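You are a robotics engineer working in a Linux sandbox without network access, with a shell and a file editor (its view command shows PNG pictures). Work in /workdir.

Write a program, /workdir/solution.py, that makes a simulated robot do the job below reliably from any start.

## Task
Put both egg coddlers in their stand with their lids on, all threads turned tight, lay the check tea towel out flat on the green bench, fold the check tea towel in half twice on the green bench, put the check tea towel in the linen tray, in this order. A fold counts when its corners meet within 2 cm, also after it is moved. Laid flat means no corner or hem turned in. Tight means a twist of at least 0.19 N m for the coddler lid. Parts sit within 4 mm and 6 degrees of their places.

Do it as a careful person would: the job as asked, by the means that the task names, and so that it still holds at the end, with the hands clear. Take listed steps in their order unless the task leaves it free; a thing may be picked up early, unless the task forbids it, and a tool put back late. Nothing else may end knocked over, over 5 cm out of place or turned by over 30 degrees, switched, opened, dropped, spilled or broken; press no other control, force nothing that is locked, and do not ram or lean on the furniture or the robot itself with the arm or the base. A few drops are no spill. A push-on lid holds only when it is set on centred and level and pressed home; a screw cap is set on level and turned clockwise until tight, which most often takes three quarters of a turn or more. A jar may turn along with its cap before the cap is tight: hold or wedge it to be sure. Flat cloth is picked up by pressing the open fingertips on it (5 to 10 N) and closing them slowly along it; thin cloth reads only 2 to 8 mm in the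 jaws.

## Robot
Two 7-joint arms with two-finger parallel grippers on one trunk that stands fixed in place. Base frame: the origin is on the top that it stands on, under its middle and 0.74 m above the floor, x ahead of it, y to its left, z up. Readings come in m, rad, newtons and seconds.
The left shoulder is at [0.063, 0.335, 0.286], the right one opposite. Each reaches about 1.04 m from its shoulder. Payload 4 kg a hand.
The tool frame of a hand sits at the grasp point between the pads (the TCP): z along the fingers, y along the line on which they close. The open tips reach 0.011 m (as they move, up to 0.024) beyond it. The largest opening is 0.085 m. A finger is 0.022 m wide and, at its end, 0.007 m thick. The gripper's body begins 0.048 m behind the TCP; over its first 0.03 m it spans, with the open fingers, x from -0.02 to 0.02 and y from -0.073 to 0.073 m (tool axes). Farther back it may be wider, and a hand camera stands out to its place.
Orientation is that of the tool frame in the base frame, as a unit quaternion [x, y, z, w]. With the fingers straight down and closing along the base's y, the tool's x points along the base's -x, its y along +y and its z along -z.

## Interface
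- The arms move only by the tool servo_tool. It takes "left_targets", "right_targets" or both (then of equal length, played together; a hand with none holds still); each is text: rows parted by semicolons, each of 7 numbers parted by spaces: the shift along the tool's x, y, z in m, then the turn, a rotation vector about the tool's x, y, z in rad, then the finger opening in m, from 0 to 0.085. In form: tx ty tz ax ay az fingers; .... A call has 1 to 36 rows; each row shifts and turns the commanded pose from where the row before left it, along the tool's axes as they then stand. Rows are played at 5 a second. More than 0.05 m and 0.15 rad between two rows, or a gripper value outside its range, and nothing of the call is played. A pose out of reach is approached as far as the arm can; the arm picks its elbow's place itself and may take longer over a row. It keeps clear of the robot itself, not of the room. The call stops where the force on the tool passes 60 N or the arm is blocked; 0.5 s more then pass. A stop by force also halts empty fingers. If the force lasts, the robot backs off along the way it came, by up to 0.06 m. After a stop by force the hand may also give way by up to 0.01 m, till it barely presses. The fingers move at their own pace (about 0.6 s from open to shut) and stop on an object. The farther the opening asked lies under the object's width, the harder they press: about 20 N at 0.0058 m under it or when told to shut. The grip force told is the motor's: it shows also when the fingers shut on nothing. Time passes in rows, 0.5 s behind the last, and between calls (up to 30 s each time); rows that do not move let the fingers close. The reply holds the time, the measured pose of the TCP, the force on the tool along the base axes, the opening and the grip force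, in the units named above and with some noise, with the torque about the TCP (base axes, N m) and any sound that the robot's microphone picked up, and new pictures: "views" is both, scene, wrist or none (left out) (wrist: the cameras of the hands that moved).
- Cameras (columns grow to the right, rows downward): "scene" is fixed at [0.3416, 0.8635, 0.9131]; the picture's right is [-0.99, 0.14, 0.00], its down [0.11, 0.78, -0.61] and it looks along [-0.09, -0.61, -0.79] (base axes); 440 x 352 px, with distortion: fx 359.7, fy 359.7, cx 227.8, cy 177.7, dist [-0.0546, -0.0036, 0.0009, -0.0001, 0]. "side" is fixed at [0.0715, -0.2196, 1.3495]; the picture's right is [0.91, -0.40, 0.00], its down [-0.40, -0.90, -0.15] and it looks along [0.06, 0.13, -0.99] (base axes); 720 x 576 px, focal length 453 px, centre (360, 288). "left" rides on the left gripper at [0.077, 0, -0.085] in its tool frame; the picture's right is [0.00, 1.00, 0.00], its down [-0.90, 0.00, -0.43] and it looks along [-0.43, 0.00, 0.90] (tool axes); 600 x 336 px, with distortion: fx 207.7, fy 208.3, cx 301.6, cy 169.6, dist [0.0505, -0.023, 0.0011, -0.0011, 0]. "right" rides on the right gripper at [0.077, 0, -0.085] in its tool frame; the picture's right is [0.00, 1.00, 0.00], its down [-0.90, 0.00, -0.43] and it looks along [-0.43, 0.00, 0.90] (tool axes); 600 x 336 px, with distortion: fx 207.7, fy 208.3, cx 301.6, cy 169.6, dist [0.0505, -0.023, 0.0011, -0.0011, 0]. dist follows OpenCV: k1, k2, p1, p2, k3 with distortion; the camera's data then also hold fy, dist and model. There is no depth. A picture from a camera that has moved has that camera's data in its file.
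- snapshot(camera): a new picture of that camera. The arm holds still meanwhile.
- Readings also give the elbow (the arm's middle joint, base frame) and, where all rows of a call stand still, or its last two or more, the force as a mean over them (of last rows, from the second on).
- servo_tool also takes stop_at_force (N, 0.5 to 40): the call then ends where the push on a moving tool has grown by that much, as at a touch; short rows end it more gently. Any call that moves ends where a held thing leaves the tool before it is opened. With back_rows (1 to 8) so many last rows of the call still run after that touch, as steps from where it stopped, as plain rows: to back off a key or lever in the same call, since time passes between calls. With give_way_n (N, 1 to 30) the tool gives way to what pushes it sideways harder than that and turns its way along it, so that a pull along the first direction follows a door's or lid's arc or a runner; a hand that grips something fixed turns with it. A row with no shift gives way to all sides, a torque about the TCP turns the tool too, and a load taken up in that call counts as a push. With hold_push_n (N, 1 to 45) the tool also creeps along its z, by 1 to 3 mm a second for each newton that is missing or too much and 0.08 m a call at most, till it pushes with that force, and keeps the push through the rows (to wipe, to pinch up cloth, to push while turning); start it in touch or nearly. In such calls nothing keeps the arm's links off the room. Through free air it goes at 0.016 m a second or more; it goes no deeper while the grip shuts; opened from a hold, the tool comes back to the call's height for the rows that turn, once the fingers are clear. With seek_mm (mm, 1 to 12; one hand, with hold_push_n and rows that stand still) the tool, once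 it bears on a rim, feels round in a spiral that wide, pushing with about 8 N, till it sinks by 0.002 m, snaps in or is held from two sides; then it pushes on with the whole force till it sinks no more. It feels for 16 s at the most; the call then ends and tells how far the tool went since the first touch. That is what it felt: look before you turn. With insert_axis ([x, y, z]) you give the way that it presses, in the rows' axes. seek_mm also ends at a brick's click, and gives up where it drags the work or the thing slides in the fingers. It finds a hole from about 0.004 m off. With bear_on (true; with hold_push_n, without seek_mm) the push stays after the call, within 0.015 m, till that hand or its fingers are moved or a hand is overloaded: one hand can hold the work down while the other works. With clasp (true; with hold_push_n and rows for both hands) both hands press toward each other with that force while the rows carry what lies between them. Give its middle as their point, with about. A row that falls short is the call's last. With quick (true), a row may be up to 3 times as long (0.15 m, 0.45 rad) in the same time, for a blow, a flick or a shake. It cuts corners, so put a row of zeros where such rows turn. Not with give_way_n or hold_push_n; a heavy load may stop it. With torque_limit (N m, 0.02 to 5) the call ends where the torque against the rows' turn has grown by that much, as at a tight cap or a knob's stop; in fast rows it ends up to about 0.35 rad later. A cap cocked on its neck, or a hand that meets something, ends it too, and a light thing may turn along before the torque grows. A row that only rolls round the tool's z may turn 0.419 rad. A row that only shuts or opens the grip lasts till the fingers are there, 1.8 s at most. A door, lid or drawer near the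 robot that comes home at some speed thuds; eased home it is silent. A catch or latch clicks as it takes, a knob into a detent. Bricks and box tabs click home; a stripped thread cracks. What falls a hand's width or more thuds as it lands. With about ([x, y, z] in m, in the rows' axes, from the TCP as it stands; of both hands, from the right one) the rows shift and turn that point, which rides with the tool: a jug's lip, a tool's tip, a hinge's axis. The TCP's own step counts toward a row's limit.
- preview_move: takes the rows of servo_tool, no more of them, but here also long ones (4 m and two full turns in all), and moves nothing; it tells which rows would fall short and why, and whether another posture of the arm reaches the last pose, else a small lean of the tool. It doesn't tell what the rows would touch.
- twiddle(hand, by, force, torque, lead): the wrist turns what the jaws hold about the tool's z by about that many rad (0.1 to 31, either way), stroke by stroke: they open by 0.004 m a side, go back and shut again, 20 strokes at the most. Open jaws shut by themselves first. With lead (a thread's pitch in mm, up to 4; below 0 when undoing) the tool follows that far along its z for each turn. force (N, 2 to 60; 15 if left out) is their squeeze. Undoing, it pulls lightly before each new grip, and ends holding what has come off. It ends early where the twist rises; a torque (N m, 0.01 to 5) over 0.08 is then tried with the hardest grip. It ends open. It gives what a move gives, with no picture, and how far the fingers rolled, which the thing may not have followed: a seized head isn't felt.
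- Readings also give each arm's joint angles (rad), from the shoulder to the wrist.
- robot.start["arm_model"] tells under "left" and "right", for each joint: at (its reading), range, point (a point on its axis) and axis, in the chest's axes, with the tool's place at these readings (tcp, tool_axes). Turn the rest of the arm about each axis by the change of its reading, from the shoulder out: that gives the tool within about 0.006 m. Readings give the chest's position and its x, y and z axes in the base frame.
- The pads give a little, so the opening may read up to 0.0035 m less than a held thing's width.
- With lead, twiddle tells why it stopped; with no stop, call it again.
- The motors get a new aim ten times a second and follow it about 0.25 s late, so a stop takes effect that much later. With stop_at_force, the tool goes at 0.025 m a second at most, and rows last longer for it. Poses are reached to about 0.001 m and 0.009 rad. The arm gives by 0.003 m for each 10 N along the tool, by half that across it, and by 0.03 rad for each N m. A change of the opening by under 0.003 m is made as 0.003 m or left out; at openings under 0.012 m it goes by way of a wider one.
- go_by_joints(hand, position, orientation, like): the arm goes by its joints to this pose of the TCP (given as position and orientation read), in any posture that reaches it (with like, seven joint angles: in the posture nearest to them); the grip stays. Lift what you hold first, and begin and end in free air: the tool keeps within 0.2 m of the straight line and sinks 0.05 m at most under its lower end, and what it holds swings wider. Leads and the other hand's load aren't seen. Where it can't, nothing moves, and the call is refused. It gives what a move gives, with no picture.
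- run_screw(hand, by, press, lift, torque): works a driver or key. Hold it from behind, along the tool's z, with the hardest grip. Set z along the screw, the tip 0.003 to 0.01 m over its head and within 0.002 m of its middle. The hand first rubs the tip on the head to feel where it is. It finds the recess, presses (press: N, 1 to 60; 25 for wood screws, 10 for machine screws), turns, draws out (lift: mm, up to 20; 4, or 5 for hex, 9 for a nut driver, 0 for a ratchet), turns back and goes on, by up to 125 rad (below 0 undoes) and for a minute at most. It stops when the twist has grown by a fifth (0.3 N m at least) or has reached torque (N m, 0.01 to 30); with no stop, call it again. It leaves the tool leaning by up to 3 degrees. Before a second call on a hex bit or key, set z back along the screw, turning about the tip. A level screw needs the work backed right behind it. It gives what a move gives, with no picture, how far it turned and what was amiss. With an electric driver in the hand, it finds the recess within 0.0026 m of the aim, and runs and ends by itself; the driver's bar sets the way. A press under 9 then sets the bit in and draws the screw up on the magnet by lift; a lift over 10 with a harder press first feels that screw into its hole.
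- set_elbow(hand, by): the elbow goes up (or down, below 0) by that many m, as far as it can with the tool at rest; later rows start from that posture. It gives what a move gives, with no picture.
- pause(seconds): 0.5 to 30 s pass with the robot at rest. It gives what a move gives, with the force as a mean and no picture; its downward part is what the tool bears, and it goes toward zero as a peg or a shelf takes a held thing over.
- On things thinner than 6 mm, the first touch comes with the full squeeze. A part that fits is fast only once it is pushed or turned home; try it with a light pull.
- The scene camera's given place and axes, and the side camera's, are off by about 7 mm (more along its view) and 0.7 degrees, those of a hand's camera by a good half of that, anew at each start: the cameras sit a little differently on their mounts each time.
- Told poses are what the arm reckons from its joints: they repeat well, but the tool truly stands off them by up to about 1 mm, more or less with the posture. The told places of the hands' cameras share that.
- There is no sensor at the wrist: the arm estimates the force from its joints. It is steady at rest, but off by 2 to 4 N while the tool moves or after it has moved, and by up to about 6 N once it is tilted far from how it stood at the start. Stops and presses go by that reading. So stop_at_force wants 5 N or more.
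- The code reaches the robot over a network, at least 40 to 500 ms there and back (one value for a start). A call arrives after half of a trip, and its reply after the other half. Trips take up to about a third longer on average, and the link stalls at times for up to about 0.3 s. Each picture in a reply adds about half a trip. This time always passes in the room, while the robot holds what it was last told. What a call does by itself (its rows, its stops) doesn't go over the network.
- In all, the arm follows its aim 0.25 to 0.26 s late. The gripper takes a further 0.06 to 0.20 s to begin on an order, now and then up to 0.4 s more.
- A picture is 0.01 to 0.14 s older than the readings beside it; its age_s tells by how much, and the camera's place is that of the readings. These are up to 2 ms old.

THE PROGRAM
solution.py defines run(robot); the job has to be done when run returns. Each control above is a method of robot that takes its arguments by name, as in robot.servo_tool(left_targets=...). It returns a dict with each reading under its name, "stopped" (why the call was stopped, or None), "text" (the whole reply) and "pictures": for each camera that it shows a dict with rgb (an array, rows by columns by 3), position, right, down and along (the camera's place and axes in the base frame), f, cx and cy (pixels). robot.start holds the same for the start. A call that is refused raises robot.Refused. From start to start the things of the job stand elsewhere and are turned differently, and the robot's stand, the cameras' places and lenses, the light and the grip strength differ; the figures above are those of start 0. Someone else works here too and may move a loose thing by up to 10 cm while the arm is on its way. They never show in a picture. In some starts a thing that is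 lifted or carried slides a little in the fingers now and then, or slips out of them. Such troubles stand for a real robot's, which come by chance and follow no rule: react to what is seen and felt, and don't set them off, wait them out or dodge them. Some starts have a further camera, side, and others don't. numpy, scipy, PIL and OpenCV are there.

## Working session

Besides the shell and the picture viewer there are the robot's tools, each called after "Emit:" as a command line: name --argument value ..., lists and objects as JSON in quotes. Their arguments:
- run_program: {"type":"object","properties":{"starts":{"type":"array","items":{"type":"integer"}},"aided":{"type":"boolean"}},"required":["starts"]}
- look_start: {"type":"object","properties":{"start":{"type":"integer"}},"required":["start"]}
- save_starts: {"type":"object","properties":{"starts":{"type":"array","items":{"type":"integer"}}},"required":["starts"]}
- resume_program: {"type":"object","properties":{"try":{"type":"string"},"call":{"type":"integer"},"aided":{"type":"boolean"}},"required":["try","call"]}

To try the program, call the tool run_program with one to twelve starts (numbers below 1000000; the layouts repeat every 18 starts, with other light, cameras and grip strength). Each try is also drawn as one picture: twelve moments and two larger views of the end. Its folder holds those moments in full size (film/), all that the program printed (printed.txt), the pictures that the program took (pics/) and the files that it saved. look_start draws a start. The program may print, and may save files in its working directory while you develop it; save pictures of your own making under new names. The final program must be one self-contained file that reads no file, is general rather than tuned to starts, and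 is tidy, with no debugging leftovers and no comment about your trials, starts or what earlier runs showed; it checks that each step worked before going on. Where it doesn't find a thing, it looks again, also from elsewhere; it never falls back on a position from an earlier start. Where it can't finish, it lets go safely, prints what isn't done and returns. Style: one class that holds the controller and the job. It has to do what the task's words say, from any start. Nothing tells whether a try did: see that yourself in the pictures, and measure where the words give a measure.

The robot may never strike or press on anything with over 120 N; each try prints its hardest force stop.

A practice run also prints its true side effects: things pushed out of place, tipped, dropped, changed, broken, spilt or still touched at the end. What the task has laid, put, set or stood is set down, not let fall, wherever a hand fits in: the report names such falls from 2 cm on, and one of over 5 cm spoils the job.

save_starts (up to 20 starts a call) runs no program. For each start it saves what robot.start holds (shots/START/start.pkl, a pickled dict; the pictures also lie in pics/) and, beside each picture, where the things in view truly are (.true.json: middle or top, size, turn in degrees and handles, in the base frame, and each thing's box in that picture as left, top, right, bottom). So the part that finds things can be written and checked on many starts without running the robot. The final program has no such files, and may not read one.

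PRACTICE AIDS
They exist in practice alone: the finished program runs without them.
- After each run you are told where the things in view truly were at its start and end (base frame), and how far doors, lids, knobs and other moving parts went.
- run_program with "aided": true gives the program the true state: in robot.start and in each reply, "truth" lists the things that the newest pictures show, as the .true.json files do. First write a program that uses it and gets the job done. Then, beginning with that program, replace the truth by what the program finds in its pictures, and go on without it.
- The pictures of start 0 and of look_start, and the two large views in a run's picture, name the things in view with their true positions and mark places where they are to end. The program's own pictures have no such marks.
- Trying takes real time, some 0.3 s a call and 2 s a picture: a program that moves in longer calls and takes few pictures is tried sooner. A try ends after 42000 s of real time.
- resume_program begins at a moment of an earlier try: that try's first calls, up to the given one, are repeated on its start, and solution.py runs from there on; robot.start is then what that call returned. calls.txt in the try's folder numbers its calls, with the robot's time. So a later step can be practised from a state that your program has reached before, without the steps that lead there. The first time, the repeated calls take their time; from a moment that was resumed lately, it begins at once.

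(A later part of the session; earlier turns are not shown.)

```bash
cd /workdir; cat src/00_head.py src/10_motion.py
```

```text
"""Close two egg coddlers and stand them in their stand; spread, fold and stow a tea towel.

A pose is the vector (x, y, z, yaw, tilt, roll). The hand camera sits on the side that yaw points to;
a positive tilt swings the fingers from straight down toward that side, a positive roll to its left.
"""
import cv2
import numpy as np
from scipy import ndimage, optimize
from scipy.spatial.transform import Rotation

HANDS = ("left", "right")
OPEN = 0.085
TO_WRIST = 0.31
SHOULDER = 0.286
MAST = ((0.0, 0.0, 0.025, 2.0), (0.0, 0.0, 0.055, 0.12))   # upright cylinders: x, y, radius, top

BENCH_DEPTH = 0.68
FAR = 1500                          # pixels this far out stand for what a camera cannot show
CELL = 0.004                        # grain of the maps of the bench
SURVEY = (((0.32, 0.14, 0.33, -1.57, 0.2), (0.4, 0.3, 0.33, 0, 0.15), (0.3, 0.3, 0.33, 1.57, 0.3),
           (0.24, 0.54, 0.33, 1.57, 0.15)),
          ((0.12, 0.62, 0.25, 1.57, 0), (0.42, 0.5, 0.25, 0, 0.1), (0.42, 0.1, 0.25, 0, 0.1)),
          ((0.3, 0.5, 0.22, 0.8, -0.1), (0.28, 0.12, 0.22, -0.8, -0.1), (0.36, -0.12, 0.3, -1.57, 0.3)))

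WELL, WELL_FLOOR = 0.036, 0.012     # a well's distance from the stand's middle, and its floor
LID_RESTS = 0.0525                  # height of a lid's lower edge while it rests loose on a jar
SEATED = 0.0897                     # the TCP is below this while it presses on a lid that is home
FEEL = 0.003 * np.array([(0, 0), (1, 0), (-1, 0), (0, 1), (0, -1)])   # where to feel for the way past a rim
SWEEP = 5.4                         # turn of one screwing stroke
BULK = {"jar": [(0.027, 0.058)], "lid": [(0.029, 0.013), (0.012, 0.035)],
        "coddler": [(0.029, 0.063), (0.012, 0.085)]}                      # radius and top
GRIPS = {"jar": (0.053, 0.028), "lid": (0.0236, 0.0155), "coddler": (0.0236, 0.065)}   # width, height of tips

LONG, SHORT = 0.432, 0.314          # the towel's sides
FINE = 0.002                        # grain of the map of the towel
TIP = 0.026                         # height of the TCP while the fingertips stand on cloth
BITE = 0.031                        # how far from a hem it is pinched
SKEW, JUT = 0.31, 0.049             # folded once, it lies this much askew, a corner this far over the bench's edge
SLANT = 0.87                        # roll of a hand that takes a jutting corner
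TRAY = np.array([0.1375, 0.1075])   # half of the tray's length and width


def wrap(angle):
    return (angle + np.pi) % (2 * np.pi) - np.pi


def heading(angle):
    return np.stack([np.cos(angle), np.sin(angle)], -1)


def bearing(vector):
    return np.arctan2(vector[..., 1], vector[..., 0])


def norm(vector):
    return np.linalg.norm(vector, axis=-1)


def unit(vector):
    return vector / norm(vector)[..., None]


def tool_axes(pose):
    """The tool's x, y and z as the columns of a matrix, for one pose or an array of them."""
    c, s = np.cos(pose[..., 3]), np.sin(pose[..., 3])
    ct, st = np.cos(pose[..., 4]), np.sin(pose[..., 4])
    x, y, z = (np.stack(axis, -1) for axis in ((ct * c, ct * s, st), (s, -c, 0 * c), (st * c, st * s, -ct)))
    cr, sr = np.cos(pose[..., 5:]), np.sin(pose[..., 5:])
    return np.stack([x, cr * y + sr * z, cr * z - sr * y], -1)


def stance(place, z=0.0, yaw=0.0, tilt=0.0):
    """The pose, or the poses, at these places."""
    place = np.asarray(place, float)
    return np.stack(np.broadcast_arrays(place[..., 0], place[..., 1], z, yaw, tilt, 0), -1)


def leftward(vector):
    return vector[..., ::-1] * [-1, 1]


def raised(pose, by):
    return pose + stance((0, 0), by)


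def at_height(pose, z):
    pose = np.array(pose, float)
    pose[..., 2] = z
    return pose


def blend(start, end, steps):
    """Evenly spaced states after start, up to end, along the last axis but one."""
    share = np.linspace(0, 1, steps + 1)[1:, None]
    return start[..., None, :] + share * (end - start)[..., None, :]


def tip_reach(gap):
    """How far the fingertips stand beyond the TCP at this opening."""
    return np.interp(gap, [0, 0.035, 0.058, OPEN], [0.027, 0.0255, 0.021, 0.012])


def hand_balls(gap):
    """Balls (x, y, z, radius) in the tool frame that cover the hand; the first two are the tips."""
    tip, half = tip_reach(gap), gap / 2
    pairs = [(0, half + 0.002, tip - 0.008, 0.008), (0, half + 0.005, tip - 0.026, 0.012),
             (0, half + 0.012, -0.035, 0.017), (0, max(half + 0.01, 0.04), -0.065, 0.021),
             (0, 0.015, -0.115, 0.04), (0.085, 0.033, -0.097, 0.022)]
    middle = [(0.08, 0, -0.097, 0.022), (0, 0, -0.07, 0.022)]
    middle += [(0, 0, -back, 0.047) for back in (0.16, 0.21, 0.26, TO_WRIST)]
    return np.array([(x, side * y, z, r) for x, y, z, r in pairs for side in (1, -1)] + middle)


def cylinder_gap(balls, cylinders):
    """Distances between balls (..., 4) and upright cylinders (n, 4), as (..., n)."""
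    across = norm(balls[..., None, :2] - cylinders[:, :2]) - cylinders[:, 2]
    above = balls[..., None, 2] - cylinders[:, 3]
    outside = np.hypot(np.maximum(across, 0), np.maximum(above, 0))
    return outside + np.minimum(np.maximum(across, above), 0) - balls[..., None, 3]


def grid(x0, x1, y0, y1, cell):
    """Places on the bench as a picture: rows run along x and columns along y."""
    return np.stack(np.meshgrid(np.arange(x0, x1, cell), np.arange(y0, y1, cell), indexing="ij"), -1)


def sample(image, pixels):
    return cv2.remap(image, pixels, None, cv2.INTER_LINEAR)


def largest(mask, weights=1):
    """The connected part of a mask that holds the most weight."""
    labels, count = ndimage.label(mask)
    sums = ndimage.sum_labels(mask * weights, labels, np.arange(count + 1))
    return (labels == np.argmax(sums)) & mask


def summit(values):
    """Row and column of the highest value, to a fraction, and that value (0 if it lies on the edge)."""
    row, column = np.unravel_index(np.argmax(values), values.shape)
    if not (0 < row < values.shape[0] - 1 and 0 < column < values.shape[1] - 1):
        return np.array([row, column], float), 0.0
    lines = np.array([values[row - 1:row + 2, column], values[row, column - 1:column + 2]])
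    return [row, column] + lines @ (-0.5, 0, 0.5) / (lines @ (-1, 2, -1) + 1e-9), values[row, column]


def body(*rings, core=(0, 0)):
    """Points of a convex body: level rings (radius, height), drawn out round a core of these half sizes."""
    out = heading((np.arange(32) + 0.5) * np.pi / 16)
    return np.vstack([np.c_[radius * out + np.sign(out) * core, np.full(32, z)] for radius, z in rings])


SHAPES = {"jar": body((0.0268, 0.02), (0.0268, 0.046), (0.0244, 0.0562)),
          "lid": body((0.028, 0.011), (0.0095, 0.0335)),
          "coddler": body((0.0268, 0.02), (0.0268, 0.046), (0.028, 0.061), (0.0095, 0.0835)),
          "stand": body((0.0305, 0.001), (0.0305, 0.0105), core=(0.0405, 0.005)),
          "tray": body((0.013, 0.001), (0.013, 0.027), core=(0.126, 0.095))}
LOOKS = {"jar": ("grey", 0.046), "lid": ("grey", 0.011), "coddler": ("grey", 0.058),
         "stand": ("brown", 0.01), "tray": ("tan", 0.025)}   # the layer that shows a thing, height of its outline


class Job:
    """The controller of the two arms, and the job that they do."""

    def __init__(self, robot):
        self.robot = robot
        self.now = dict(robot.start)
        self.grip = {hand: OPEN for hand in HANDS}
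        chest = np.array(self.now["chest position"])
        self.arms = {}
        for hand in HANDS:
            arm = {key: np.array(value, float) for key, value in robot.start["arm_model"][hand].items()}
            arm["point"] += chest
            arm["tcp"] += chest
            arm["axis"] /= norm(arm["axis"])[:, None]
            arm["tool_axes"] = Rotation.from_matrix(arm["tool_axes"].T).as_matrix()
            self.arms[hand] = arm
        self.base = {hand: self.arms[hand]["point"][0, :2] for hand in HANDS}
        self.mount = {hand: np.zeros(6) for hand in HANDS}
        self.bench = {"back": -0.1, "front": 0.7}
        self.things, self.settled, self.cloth, self.overview = [], [], np.zeros((0, 2)), []
        self.taken = self.towel = self.tray_home = self.folds = None
        self.lane, self.lane_clear, self.misses, self.hems_used = 0.0, False, 0, []
        self.chance = np.random.default_rng(0)

    # ------------------------------------------------------------------ readings and rows

    def call(self, control, **arguments):
        try:
            reply = getattr(self.robot, control)(**arguments)
        except self.robot.Refused as refusal:
            raise RuntimeError(f"the robot refused {control}: {refusal}") from refusal
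        self.now.update(reply)
        return reply

    def pose(self, hand):
        axes = Rotation.from_quat(self.now[hand + "_orientation"]).as_matrix()
        return np.r_[self.now[hand + "_position"], bearing(axes[:, 0]), np.arcsin(axes[2, 0]),
                     np.arctan2(-axes[2, 1], -axes[2, 2])]

    def gap(self, hand):
        return self.now[hand + "_finger_gap"]

    def play(self, paths, grips=None, **options):
        """Play one row for each pose of the hands' paths. Returns why it stopped, or None."""
        texts = {}
        for hand, path in paths.items():
            places = np.vstack([self.now[hand + "_position"], path[:, :3]])
            turns = Rotation.concatenate([Rotation.from_quat(self.now[hand + "_orientation"]),
                                          Rotation.from_matrix(tool_axes(path))])
            back = turns[:-1].inv()
            openings = np.broadcast_to((grips or {}).get(hand, self.grip[hand]), len(path))
            rows = np.c_[back.apply(np.diff(places, axis=0)), (back * turns[1:]).as_rotvec(), openings]
            texts[hand] = [" ".join(f"{value:.5f}" for value in row) for row in rows]
            self.grip[hand] = float(openings[-1])
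        for first in range(0, len(path), 36):
            targets = {hand + "_targets": "; ".join(rows[first:first + 36]) for hand, rows in texts.items()}
            stopped = self.call("servo_tool", **targets, **options)["stopped"]
            if stopped:
                return stopped
        return None

    def roll(self, hand, turns, grips, **options):
        """Rows that stay in place and only roll about the fingers or work them."""
        turns, grips = np.broadcast_arrays(turns, grips)
        self.grip[hand] = float(grips[-1])
        rows = "; ".join(f"0 0 0 0 0 {turn:.4f} {grip:.4f}" for turn, grip in zip(turns, grips))
        return self.call("servo_tool", **{hand + "_targets": rows}, **options)["stopped"]

    def fingers(self, hand, opening):
        self.roll(hand, [0], opening)
        return self.gap(hand)

    def paced(self, corners, step=0.042, ease=False):
        """Rows along the lines through the hands' corners, all hands keeping time."""
        lines = {}
        for hand, way in corners.items():
            lines[hand] = np.vstack([self.pose(hand), way])
            lines[hand][0, 3] = lines[hand][1, 3] - wrap(lines[hand][1, 3] - lines[hand][0, 3])
        moves = np.stack([np.diff(line, axis=0) for line in lines.values()])
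        effort = np.maximum(norm(moves[..., :3]) / step, norm(moves[..., 3:]) / 0.135).max(0)
        clock = np.r_[0, np.cumsum(effort + 1e-6)]
        share = np.linspace(0, 1, int(clock[-1] * (1.5 if ease else 1)) + 2)[1:]
        ticks = clock[-1] * (share ** 2 * (3 - 2 * share) if ease else share)
        return {hand: np.stack([np.interp(ticks, clock, column) for column in line.T], -1)
                for hand, line in lines.items()}

    def move(self, hand, way, grip=None, step=0.042, **options):
        """Go in straight lines through one pose or several. Returns why it stopped, or None."""
        return self.play(self.paced({hand: way}, step), None if grip is None else {hand: grip}, **options)

    def arrives(self, hand, way, **options):
        """Move through free air. False if the hand is stopped or falls short."""
        stopped = self.move(hand, way, **options)
        return not stopped and norm(self.pose(hand)[:3] - np.atleast_2d(way)[-1, :3]) < 0.012

    def go(self, hand, way, **options):
        if not self.arrives(hand, way, **options):
            raise RuntimeError(f"the {hand} hand did not arrive")

    # ------------------------------------------------------------------ planning

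    def chain(self, hand, angles):
        """Joint points, joint axes, TCP and tool axes for a batch of joint angles."""
        arm = self.arms[hand]
        turn, shift = np.tile(np.eye(3), (len(angles), 1, 1)), np.zeros((len(angles), 3))
        points, axes = [], []
        for point, axis, angle in zip(arm["point"], arm["axis"], (angles - arm["at"]).T):
            points.append(turn @ point + shift)
            axes.append(turn @ axis)
            turn = turn @ Rotation.from_rotvec(angle[:, None] * axis).as_matrix()
            shift = points[-1] - turn @ point
        return np.stack(points, 1), np.stack(axes, 1), turn @ arm["tcp"] + shift, turn @ arm["tool_axes"]

    def arm_balls(self, hand, angles, gap):
        """Balls that cover the hand, then the forearm, then the upper arm, in the base frame."""
        points, _, tcp, axes = self.chain(hand, angles)
        local = hand_balls(gap)
        centres = np.concatenate([tcp[:, None] + local[:, :3] @ axes.transpose(0, 2, 1),
                                  blend(points[:, 5], points[:, 3], 4), blend(points[:, 3], points[:, 1], 5)], 1)
        radii = np.r_[local[:, 3], [0.05] * 9]
        return np.concatenate([centres, np.broadcast_to(radii[:, None], centres.shape[:2] + (1,))], -1)

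    def follow(self, hand, paths, angles=None):
        """Joint angles along a batch of paths, as the servo would find them, and what they miss by."""
        angles = np.broadcast_to(self.now[hand + "_joint angles"] if angles is None else angles, (len(paths), 7))
        course, misses, limits = [], [], self.arms[hand]["range"]
        for poses in paths.transpose(1, 0, 2):
            for _ in range(3):
                points, axes, tcp, turned = self.chain(hand, angles)
                twist = Rotation.from_matrix(tool_axes(poses) @ turned.transpose(0, 2, 1)).as_rotvec()
                error = np.c_[poses[:, :3] - tcp, twist]
                slopes = np.concatenate([np.cross(axes, tcp[:, None] - points), axes], -1)
                square = slopes.transpose(0, 2, 1) @ slopes + 1e-4 * np.eye(6)
                ease = np.clip(angles, limits[:, 0] + 0.25, limits[:, 1] - 0.25) - angles
                rest = error[..., None] - slopes.transpose(0, 2, 1) @ ease[..., None]
                angles = angles + np.clip(ease + (slopes @ np.linalg.solve(square, rest))[..., 0], -0.4, 0.4)
            course.append(angles)
            misses.append(norm(error[:, :3]))
        return np.stack(course, 1), np.stack(misses, 1)

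    def slack(self, hand, paths, gap=None, skip=(), angles=None, beside=None):
        """For each path, the least room (m) that it leaves to joint limits, the robot and the things.

        beside holds the joint angles of the other arm along the paths, if that moves too.
        """
        course, misses = self.follow(hand, paths, angles)
        limits = self.arms[hand]["range"]
        rooms = [0.12 * np.minimum(course - limits[:, 0], limits[:, 1] - course).min(-1),
                 0.12 * (course[..., 3] - 0.35), 0.05 - 10 * misses]
        balls = self.arm_balls(hand, course.reshape(-1, 7), self.grip[hand] if gap is None else gap)
        balls = balls.reshape(course.shape[:2] + (-1, 4))
        other = HANDS[hand == "left"]
        fixed = np.array(MAST + ((*self.base[other], 0.05, 0.35),))
        rooms.append(cylinder_gap(balls, fixed).min((-1, -2)) - 0.012)
        rooms.append(cylinder_gap(balls[:, :, :-7], np.array([(*self.base[hand], 0.05, 0.35)])).min((-1, -2)) - 0.012)
        rooms.append((balls[..., 0] - balls[..., 3]).min(-1) - self.bench["back"] - 0.01)
        aloft = np.maximum(balls[..., 2] + 0.01, balls[..., 0] - self.bench["front"]) - balls[..., 3]
        rooms.append(aloft[..., 2:].min(-1))
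        things = [cylinder for thing in self.things if not any(thing is one for one in skip)
                  for cylinder in self.cylinders(thing)]
        if things:
            rooms.append(2 * cylinder_gap(balls, np.array(things)).min((-1, -2)))
        if beside is None:
            theirs = self.arm_balls(other, np.array([self.now[other + "_joint angles"]]), self.grip[other])[0]
        else:
            theirs = self.arm_balls(other, beside.reshape(-1, 7), gap).reshape(course.shape[:2] + (1, -1, 4))
        apart = norm(balls[..., None, :3] - theirs[..., :3]) - balls[..., None, 3] - theirs[..., 3]
        rooms = np.array(rooms + [apart.min((-1, -2)) - 0.012])
        if angles is None:      # a tight spot that the arm is in already must not keep it from leaving
            rooms -= np.minimum(rooms[..., :1] - 0.01, 0) * np.linspace(1, 0, rooms.shape[-1])
        return np.min(rooms, axis=(0, 2))

    def twist(self, hand, poses):
        """How far the hand is turned in these poses from the way that its arm points."""
        return wrap(poses[..., 3] - bearing(poses[..., :2] - self.base[hand]))

    def routes(self, hand, start, goals, over, varied=False):
        """Paths from start to the goals: up to the height over, round the arm's base, and down.

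        Varied ones, but for the first, swerve to the arm's own side and time their parts by chance.
        """
        start, goals = np.broadcast_arrays(start, goals)
        ends = []
        for pose in (start, goals):
            away = pose[..., :2] - self.base[hand]
            ends.append(np.stack([norm(away), bearing(away), np.maximum(pose[..., 2], over),
                                  self.twist(hand, pose), pose[..., 4], pose[..., 5]], -1))
        share, swerve = np.linspace(0, 1, 17)[:, None], 0
        if varied:
            amount = np.linspace(0, 1, len(goals))[:, None, None] ** 0.5
            late, early = 0.4 * amount * self.chance.random((2, len(goals), 1, 6))
            swerve = amount * self.chance.random(late.shape) * np.sin(np.pi * share)
            swerve *= (0.08, np.sign(self.base[hand][1]), 0.1, 0, 0, 0)
            share = np.clip((share - late) / (1 - late - early), 0, 1)
        polar = ends[0][..., None, :] + share * (ends[1] - ends[0])[..., None, :] + swerve
        arc = np.concatenate([self.base[hand] + polar[..., :1] * heading(polar[..., 1]), polar[..., 2:]], -1)
        arc[..., 3] += polar[..., 1]
        first, last = arc[..., 0, :], arc[..., -1, :]
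        return np.concatenate([blend(at_height(first, start[..., 2]), first, 3), arc[..., 1:, :],
                               blend(last, at_height(last, goals[..., 2]), 5)], -2)

    def pick_route(self, hand, goals, over, gap=None, skip=(), merit=0.0):
        """The best of the routes to several goals that would all do, or None if none is free."""
        start = self.pose(hand)
        paths = self.routes(hand, start, goals, over)
        room = self.slack(hand, paths, gap, skip)
        turning = norm(paths[:, -1, 3:] - paths[:, 0, 3:])
        best = np.argmax(np.minimum(room, 0.03) + np.where(room > 0, merit - 0.002 * turning, -1))
        return paths[best] if room[best] > 0 else None

    def elbow_up(self, hand, pose):
        """Joint angles that reach a pose with the elbow up."""
        azimuth, sense = bearing(pose[:2] - self.base[hand]), np.sign(self.arms[hand]["axis"][0, 2])
        seed = [sense * azimuth, 0.4, 0, 1.8, 0, 1.0, sense * wrap(pose[3] - azimuth)]
        return self.follow(hand, np.tile(pose, (1, 4, 1)), np.array(seed))[0][0, -1]

    def rest(self, hand):
        return stance(self.base[hand] + [0.32, 0], 0.33, 0, 0.15)

    def unwind(self, hand, pose):
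        """Go by the joints to a pose in free air, into the posture with the elbow up."""
        self.call("go_by_joints", hand=hand, position=pose[:3].tolist(), like=self.elbow_up(hand, pose).tolist(),
                  orientation=Rotation.from_matrix(tool_axes(pose)).as_quat().tolist())

    def lift_elbow(self, hand, slump=0.01):
        """Bring an elbow that has swung sideways, and so sunk by more than slump, back up."""
        points = self.chain(hand, np.array([self.now[hand + "_joint angles"]]))[0][0]
        line = (points[5] - points[1]) / norm(points[5] - points[1])
        out = points[3] - points[1] - line * (line @ (points[3] - points[1]))
        missing = norm(out) * norm(line[:2]) - out[2]
        if missing > slump:
            self.call("set_elbow", hand=hand, by=float(missing))

    def planned(self, hand, plan):
        """The path that plan() gives from here or, failing that, from a fresh posture."""
        self.lift_elbow(hand, 0.07)
        path = plan()
        if path is None:
            here = self.pose(hand)
            away = here[:2] - self.base[hand]
            fresh = stance(self.base[hand] + away * max(1, 0.32 / norm(away)), max(here[2], 0.22), bearing(away))
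            self.move(hand, self.routes(hand, here, fresh, 0.22))
            self.unwind(hand, fresh)
            path = plan()
        return path

    def travel(self, hand, goals, grip=None, over=0.2, needed=True):
        """Take the empty hand through the air to one of these poses, the earlier ones preferred."""
        goals = np.atleast_2d(goals)
        if norm(self.pose(hand)[:3] - goals[0, :3]) < 0.005 and abs(wrap(self.pose(hand)[3] - goals[0, 3])) < 0.05:
            return True
        merit = -0.003 * np.arange(len(goals))
        path = self.planned(hand, lambda: self.pick_route(hand, goals, over, grip, merit=merit))
        there = path is not None and self.arrives(hand, path, grip=grip)
        if needed and not there:
            raise RuntimeError(f"the {hand} hand finds no free way")
        return there

    def park(self, hand):
        side = np.sign(self.base[hand][1])
        self.travel(hand, self.rest(hand) + stance((0, side * 0.05)), grip=OPEN)
        self.lift_elbow(hand)
```

```bash
cd /workdir; cat src/20_camera.py
```

```text
    # ------------------------------------------------------------------ cameras

    def look(self, hand):
        """A new picture from this hand's camera."""
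        picture = dict(self.call("snapshot", camera=hand)["pictures"][hand])
        picture.update(hand=hand, gaps={side: self.gap(side) for side in HANDS},
                       angles={side: np.array([self.now[side + "_joint angles"]]) for side in HANDS})
        return self.develop(picture)

    def develop(self, picture):
        """Add to a picture where the robot does not hide the view, and its colours against the bench's."""
        rgb = picture["rgb"].astype(np.float32)
        height, width = rgb.shape[:2]
        origin, rays = self.rays(picture, grid(1.5, height, 1.5, width, 4)[..., ::-1])
        balls = [self.arm_balls(side, picture["angles"][side], picture["gaps"][side])[0] for side in HANDS]
        for x, y, radius, top in MAST + tuple((*self.base[side], 0.05, 0.3) for side in HANDS):
            balls.append([(x, y, z, radius + 0.006) for z in np.arange(0.02, min(top, 0.6), radius * 0.8)])
        balls = np.vstack(balls)
        offsets = balls[:, :3] - origin
        reach = norm(offsets) ** 2 - (balls[:, 3] + 0.003) ** 2
        hidden = (rays @ offsets[reach > 0.001].T > np.sqrt(reach[reach > 0.001])).any(-1)
        hidden = np.uint8(cv2.resize(np.float32(hidden), (width, height)) > 0.2)
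        dark = np.uint8(cv2.blur(rgb.max(-1), (3, 3)) < 0.45 * np.percentile(rgb[..., 1], 75))
        hidden = cv2.dilate(hidden | dark & cv2.dilate(hidden, np.ones((41, 41))), np.ones((5, 5))) > 0
        level = np.log(cv2.GaussianBlur(rgb, (0, 0), 0.6) + 8)
        tint = level[..., ::2] - level[..., 1:2]
        clear = tint[~hidden][::5]
        green = np.median(clear[clear @ (0.6, 0.4) < np.percentile(clear @ (0.6, 0.4), 12)], axis=0)
        for _ in range(3):
            green = np.median(clear[norm(clear - green) < 0.09], axis=0)
        tint -= green
        pale, warm = tint @ np.float32([0.6, 0.8]), tint @ np.float32([0.8, -0.6])
        picture.update(seen=np.float32(~hidden), light=level[..., 1], pale=pale, warm=warm,
                       grey=np.clip(pale / 0.2, 0, 1) * np.clip((0.4 - warm) / 0.2, 0, 1),
                       brown=np.clip(warm / 0.7, 0, 1), tan=np.clip((warm - 0.5 * pale) / 0.3, 0, 1))
        return picture

    def camera(self, picture):
        """The camera's place and axes, with the error of its mount taken out."""
        axes = np.array([picture["right"], picture["down"], picture["along"]]).T
        mount = self.mount[picture["hand"]]
        return picture["position"] + axes @ mount[:3], axes @ Rotation.from_rotvec(mount[3:]).as_matrix()

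    def project(self, picture, points):
        """Pixels of points in the base frame; far outside the picture for what it cannot show."""
        origin, axes = self.camera(picture)
        local = (points - origin) @ axes
        x, y = np.moveaxis(local[..., :2] / np.maximum(local[..., 2:], 1e-3), -1, 0)
        k1, k2, p1, p2, k3 = picture.get("dist", [0] * 5)
        r2 = np.minimum(x * x + y * y, 2.8)
        bulge = 1 + r2 * (k1 + r2 * (k2 + r2 * k3))
        u = picture["cx"] + picture["f"] * (x * bulge + 2 * p1 * x * y + p2 * (r2 + 2 * x * x))
        v = picture["cy"] + picture.get("fy", picture["f"]) * (y * bulge + p1 * (r2 + 2 * y * y) + 2 * p2 * x * y)
        return np.clip(np.stack([u, v], -1), -FAR, FAR).astype(np.float32)

    def rays(self, picture, pixels):
        """The camera's place, and the unit directions in which these pixels look."""
        lens = np.array([[picture["f"], 0, picture["cx"]], [0, picture.get("fy", picture["f"]), picture["cy"]],
                         [0, 0, 1]])
        flat = cv2.undistortPoints(np.float64(pixels).reshape(-1, 1, 2), lens, np.float64(picture.get("dist", [0] * 5)))
        origin, axes = self.camera(picture)
        rays = np.c_[flat[:, 0], np.ones(len(flat))] @ axes.T
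        return origin, (rays / norm(rays)[:, None]).reshape(pixels.shape[:-1] + (3,))

    def from_above(self, picture, places, z, *layers):
        """Whether each of a grid of places at height z is in view, and the named layers there."""
        pixels = self.project(picture, np.dstack([places, np.full(places.shape[:2], z)]))
        return [sample(picture["seen"], pixels) > 0.99] + [sample(picture[layer], pixels) for layer in layers]

    def calibrate(self, pictures):
        """Find the error of a hand camera's mount from marks that several pictures show. False if they are few."""
        hand, cell, half, play = pictures[0]["hand"], 0.0015, 9, 12
        places = grid(0.1, 0.56, -0.4, 0.6, cell)
        views = [self.from_above(picture, places, 0.012, "light", "warm", "pale") for picture in pictures]
        whole = [cv2.erode(np.uint8(view[0]), np.ones((2 * half + 7,) * 2)) for view in views]
        views = [np.dstack(view[1:]) for view in views]
        on_bench, tracks = self.inside_bench(places) > 0.02, []
        for first, view in enumerate(views):
            matt = cv2.dilate(np.uint8((view[..., 1] > 0.12) & (view[..., 2] > 0.17) & on_bench), np.ones((9, 9)))
            marks = cv2.goodFeaturesToTrack(view[..., 0].copy(), 60, 0.02, 7, mask=whole[first] & matt, blockSize=5)
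            for column, row in np.int32([] if marks is None else marks[:, 0]):
                patch = view[row - half:row + half + 1, column - half:column + half + 1]
                track = np.full((len(views), 2), np.nan)
                for index, other in enumerate(views):
                    reach = half + play
                    if min(row, column) < reach or not whole[index][row, column]:
                        continue
                    window = other[row - reach:row + reach + 1, column - reach:column + reach + 1]
                    match = cv2.matchTemplate(window, patch, cv2.TM_CCOEFF_NORMED)
                    spot, score = summit(match)
                    if score > 0.8:
                        place = np.r_[places[row, column] + (spot - play) * cell, 0.012]
                        track[index] = self.project(pictures[index], place)
                if np.isfinite(track[:, 0]).sum() > 1:
                    tracks.append(track)
        if len(tracks) < 20:
            return False
        found = np.isfinite(tracks)[..., :1]
        tracks = np.where(found, tracks, 100.0)
        spread = np.repeat([0.003, 0.005], 3)

        def misfit(mount):
            self.mount[hand] = mount * spread
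            origins, rays = zip(*(self.rays(picture, tracks[:, index]) for index, picture in enumerate(pictures)))
            origins, rays = np.array(origins), np.stack(rays, 1)
            across = (np.eye(3) - rays[..., None] * rays[..., None, :]) * found[..., None]
            points = np.linalg.solve(across.sum(1), (across @ origins[..., None]).sum(1))[:, None, :, 0]
            misses = (across @ (points - origins)[..., None])[..., 0] / norm(points - origins)[..., None]
            misses = misses[found[..., 0]].ravel() / 0.002
            return np.r_[np.sign(misses) * np.sqrt(np.log1p(misses ** 2)), 2 * mount]

        self.mount[hand] = optimize.least_squares(misfit, np.zeros(6)).x * spread
        return True

    @staticmethod
    def points(thing):
        return Rotation.from_rotvec([0, 0, thing["yaw"]]).apply(SHAPES[thing["kind"]]) + [*thing["at"], thing["z"]]

    def contrast(self, picture, thing, state, offset):
        """How sharply the picture changes from thing to bench at each seen point of its outline."""
        pixels = self.project(picture, self.points(dict(thing, at=state[:2], yaw=state[2])))
        if abs(pixels).max() == FAR:
            return np.zeros(0)
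        hull = cv2.convexHull(pixels)[:, 0]
        hull = np.vstack([hull, hull[:1]])
        along = np.r_[0, np.cumsum(norm(np.diff(hull, axis=0)))]
        rim = np.stack([np.interp(np.arange(72) / 72 * along[-1], along, line) for line in hull.T], -1)
        out = (np.roll(rim, -1, 0) - np.roll(rim, 1, 0))[:, ::-1] * [1, -1]
        sides = np.float32(rim + np.array([-offset, offset])[:, None, None] * out / (norm(out)[:, None] + 1e-9))
        inside, outside = sample(picture[LOOKS[thing["kind"]][0]], sides)
        return (inside - outside)[sample(picture["seen"], sides).min(0) > 0.99]

    def fit(self, thing, pictures):
        """Move a thing's outline to where it fits the pictures best. Returns how well it does, up to 1."""
        free = 3 if thing["kind"] in ("stand", "tray") else 2
        state = np.r_[thing["at"], thing["yaw"]]
        scale = np.array([1, 1, 12])[:free]

        def edges(values, offset):
            return np.concatenate([self.contrast(picture, thing, np.r_[values, state[free:]], offset)
                                   for picture in pictures])

        if thing["kind"] == "tray":
            shifts = np.pad(grid(-0.03, 0.031, -0.03, 0.031, 0.006).reshape(-1, 2), ((0, 0), (0, 1)))
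            state = max(state + shifts, key=lambda values: np.sum(edges(values, 4)))
        for offset, step in ((4, 0.006), (1.6, 0.002)):
            simplex = state[:free] + np.vstack([np.zeros(free), step * np.diag(scale)])
            state[:free] = optimize.minimize(lambda values: -np.sum(edges(values, offset)), state[:free],
                                             method="Nelder-Mead",
                                             options=dict(initial_simplex=simplex, xatol=1e-4, fatol=1)).x
        thing.update(at=state[:2].copy(), yaw=state[2])
        found = edges(state[:free], 2.5)
        return found.sum() / max(len(found), 50)

    # ------------------------------------------------------------------ finding things

    def mosaic(self, pictures, places, z, layer):
        """The mean of a layer over the pictures that show each place, and how many do."""
        seen, values = np.array([self.from_above(picture, places, z, layer) for picture in pictures]).swapaxes(0, 1)
        return (seen * values).sum(0) / np.maximum(seen.sum(0), 1), seen.sum(0)

    def measure_bench(self, pictures):
        places = grid(0.26, 0.7, -0.8, 0.9, CELL)
        pale, count = self.mosaic(pictures, places, 0, "pale")
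        bare = (np.hypot(pale, self.mosaic(pictures, places, 0, "warm")[0]) < 0.11) & (count > 0)
        bare = ndimage.binary_opening(bare, np.ones((9, 9)))
        front, ys = places[bare.sum(1) > 60, 0, 0].max() - 0.007, places[0, bare.any(0), 1]
        self.bench = {"back": front - BENCH_DEPTH, "front": front, "right": ys.min() + 0.008, "left": ys.max() - 0.008}

    def inside_bench(self, places):
        """How far these places lie inside the bench's edges."""
        x, y = places[..., 0], places[..., 1]
        return np.min([x - self.bench["back"], self.bench["front"] - x,
                       y - self.bench["right"], self.bench["left"] - y], axis=0)

    def search(self, kind, pictures, most):
        """Up to this many things of a kind that the pictures may show, each with its score."""
        places = grid(-0.3, 0.7, -0.8, 0.9, CELL)
        layer, z = LOOKS[kind]
        evidence, count = self.mosaic(pictures, places, z, layer)
        known = np.float32((self.inside_bench(places) > 0.005) & (count > 0))
        evidence = np.float32(evidence * known)
        yaws = np.arange(0, np.pi, np.pi / 24) if kind in ("stand", "tray") else [0.0]
        half = int(norm(SHAPES[kind][:, :2]).max() / CELL) + 6
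        responses = []
        for yaw in yaws:
            inside = np.zeros((2 * half + 1,) * 2, np.uint8)
            outline = self.points(dict(kind=kind, at=(0, 0), z=0, yaw=yaw))[:, 1::-1] / CELL + half
            cv2.fillConvexPoly(inside, cv2.convexHull(np.int32(outline.round())), 1)
            ring = cv2.dilate(inside, np.ones((9, 9))) - cv2.dilate(inside, np.ones((3, 3)))
            within, around = (cv2.filter2D(evidence, -1, part / part.sum())
                              / np.maximum(cv2.filter2D(known, -1, part / part.sum()), least)
                              for part, least in ((inside, 0.65), (ring, 0.4)))
            responses.append(within - around)
        response, best_yaw = np.max(responses, axis=0), np.argmax(responses, axis=0)
        found = []
        while len(found) < most and response.max() > 0.12:
            index = np.unravel_index(np.argmax(response), response.shape)
            response[norm(places - places[index]) < 0.04] = 0
            thing = dict(kind=kind, at=places[index], z=0.0, yaw=yaws[best_yaw[index]])
            if kind in ("jar", "coddler") and any(norm(thing["at"] - well) < 0.02 for well in self.wells()):
                thing["z"] = WELL_FLOOR
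            self.fit(thing, pictures)
            thing["score"] = self.likeness(thing, pictures)
            found.append(thing)
        return found

    def likeness(self, thing, pictures):
        """High where the outline shows nearly all round. A dark middle is a jar's mouth, and no lid."""
        state = np.r_[thing["at"], thing["yaw"]]
        edges = np.concatenate([self.contrast(picture, thing, state, 2.5) for picture in pictures])
        if len(edges) < 20:
            return 0.0
        score = (edges.mean() + np.percentile(edges, 25)) / 2 * min(1, len(edges) / 72)
        if thing["kind"] in ("lid", "coddler"):
            top = body((0.012, BULK[thing["kind"]][0][1]), (0.055, 0)).reshape(2, -1, 3) + [*thing["at"], thing["z"]]
            shades = []
            for picture in pictures:
                pixels = self.project(picture, top)
                if sample(picture["seen"], pixels).mean() > 0.85:
                    shades.append(np.diff(np.median(sample(picture["light"], pixels), axis=1))[0])
            score -= 0.5 * max(0, np.mean(shades or [0]) - 0.3)
        return score

    def cloth_map(self, pictures, places):
        """Where the towel lies: the largest pale patch with red marks on it."""
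        pale, warm = (self.mosaic(pictures, places, 0.008, layer)[0] for layer in ("pale", "warm"))
        patches = ndimage.binary_opening((pale > 0.08) & (warm < pale + 0.12) & (self.inside_bench(places) > 0.005),
                                         iterations=round(0.012 / (places[1, 0, 0] - places[0, 0, 0])))
        return ndimage.binary_fill_holes(largest(patches, (pale > 0.15) & (warm > 0.08)))

    def sort_out(self, pictures):
        """Tell from the pictures where the stand, the tray, the towel and the coddlers' parts are."""
        places = grid(-0.3, 0.7, -0.8, 0.9, CELL)
        cloth = self.cloth_map(pictures, places)
        self.cloth = places[::2, ::2][cloth[::2, ::2]]
        self.things = self.settled + [thing for kind in ("tray", "stand")[:1 if self.settled else 2]
                                      for thing in self.search(kind, pictures, 1) if thing["score"] > 0.15]
        guesses = [thing for kind in ("jar", "lid", "coddler") for thing in self.search(kind, pictures, 7)]
        small = []
        for thing in sorted(guesses, key=lambda thing: -thing["score"]):
            if thing["score"] > 0.18 and all(norm(thing["at"] - one["at"]) > 0.045 for one in small + self.settled[1:]):
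                small.append(thing)
        self.things += [thing for thing in small if thing["kind"] != "lid"][:2 - len(self.find("coddler"))]
        self.things += [thing for thing in small if thing["kind"] == "lid"][:len(self.find("jar"))]

    def find(self, kind):
        return [thing for thing in self.things if thing["kind"] == kind]

    def wells(self):
        return [stand["at"] + side * WELL * heading(stand["yaw"]) for stand in self.find("stand") for side in (-1, 1)]

    def all_found(self):
        closed = len(self.find("coddler"))
        return ([len(self.find(kind)) for kind in ("stand", "tray", "jar", "lid")] == [1, 1, 2 - closed, 2 - closed]
                and len(self.cloth) > 0)

    def view_from(self, hand, poses):
        """Pictures from those of the poses that the hand can get to."""
        pictures = []
        for pose in poses:
            if self.travel(hand, np.r_[pose, 0], needed=False):
                pictures.append(self.look(hand))
        return pictures

    def get_ready(self):
        """Bring both arms into their working posture, and calibrate their cameras on the towel."""
        self.overview = []
        for hand in reversed(HANDS):
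            self.unwind(hand, self.rest(hand))
            self.overview.append(self.look(hand))
        self.measure_bench(self.overview)
        places = grid(-0.3, 0.7, -0.8, 0.9, CELL)
        cloth = self.cloth_map(self.overview, places)
        middle = places[cloth].mean(0) if cloth.any() else np.array([0.3, 0.0])
        for hand, first in zip(reversed(HANDS), self.overview):
            outward = bearing(middle - self.base[hand])
            pictures = [first]
            for height in (0.2, 0.25):
                for turn, tilt, aside in ((-1.5, 0.45, 0.03), (0, -0.1, -0.02), (1.5, 0.45, 0.03), (0, 0.7, 0.12)):
                    if self.travel(hand, self.viewpoints(middle, height, outward + turn, tilt, aside), needed=False):
                        pictures.append(self.look(hand))
                if self.calibrate(pictures):
                    break
            if hand == "right":
                self.park(hand)

    @staticmethod
    def viewpoints(place, height, yaw, tilt, short):
        """Poses of about this yaw, best first, whose TCP stays this far short of being above the place."""
        yaws = yaw + np.array([0, 0.3, -0.3, 0.6, -0.6])
        return stance(place - short * heading(yaws), height, yaws, tilt)

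    def survey(self):
        """Find everything on the bench, from more and more sides till nothing is missing."""
        self.park("right")
        pictures = [self.look("right")]
        for poses in SURVEY:
            pictures += self.view_from("left", poses)
            self.measure_bench(pictures + self.overview)
            self.sort_out(pictures)
            if self.all_found():
                return
        raise RuntimeError("some of the things cannot be found")

    def hide(self, picture, things):
        """Count the parts of a picture that show the floor, or these things, as unseen."""
        height, width = picture["seen"].shape
        origin, rays = self.rays(picture, grid(1.5, height, 1.5, width, 4)[..., ::-1])
        inside = self.inside_bench(origin + origin[2] * rays / np.maximum(-rays[..., 2:], 0.01))
        picture["seen"] *= cv2.resize(inside, (width, height)) > -0.006
        hidden = np.zeros((height, width), np.uint8)
        for thing in things:
            hull = cv2.convexHull(self.project(picture, self.points(thing)))
            if abs(hull).max() < FAR:
                cv2.fillConvexPoly(hidden, np.int32(hull), 1)
        picture["seen"] *= 1 - cv2.dilate(hidden, np.ones((7, 7)))

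    def locate(self, thing, picture, held=None):
        """Sharpen a thing's place from a close picture. It has to be where it was thought to be."""
        self.hide(picture, [other for other in self.things + [held] if other and other["kind"] in BULK
                            and norm(other["at"] - thing["at"]) > 0.02 and not (self.taken and other is self.taken[0])])
        seen = dict(thing)
        if self.fit(seen, [picture]) < 0.15 or norm(seen["at"] - thing["at"]) > 0.015:
            self.settled = [] if thing["kind"] == "stand" else self.settled
            raise RuntimeError(f"the {thing['kind']} is not where it was")
        thing.update(seen)
```

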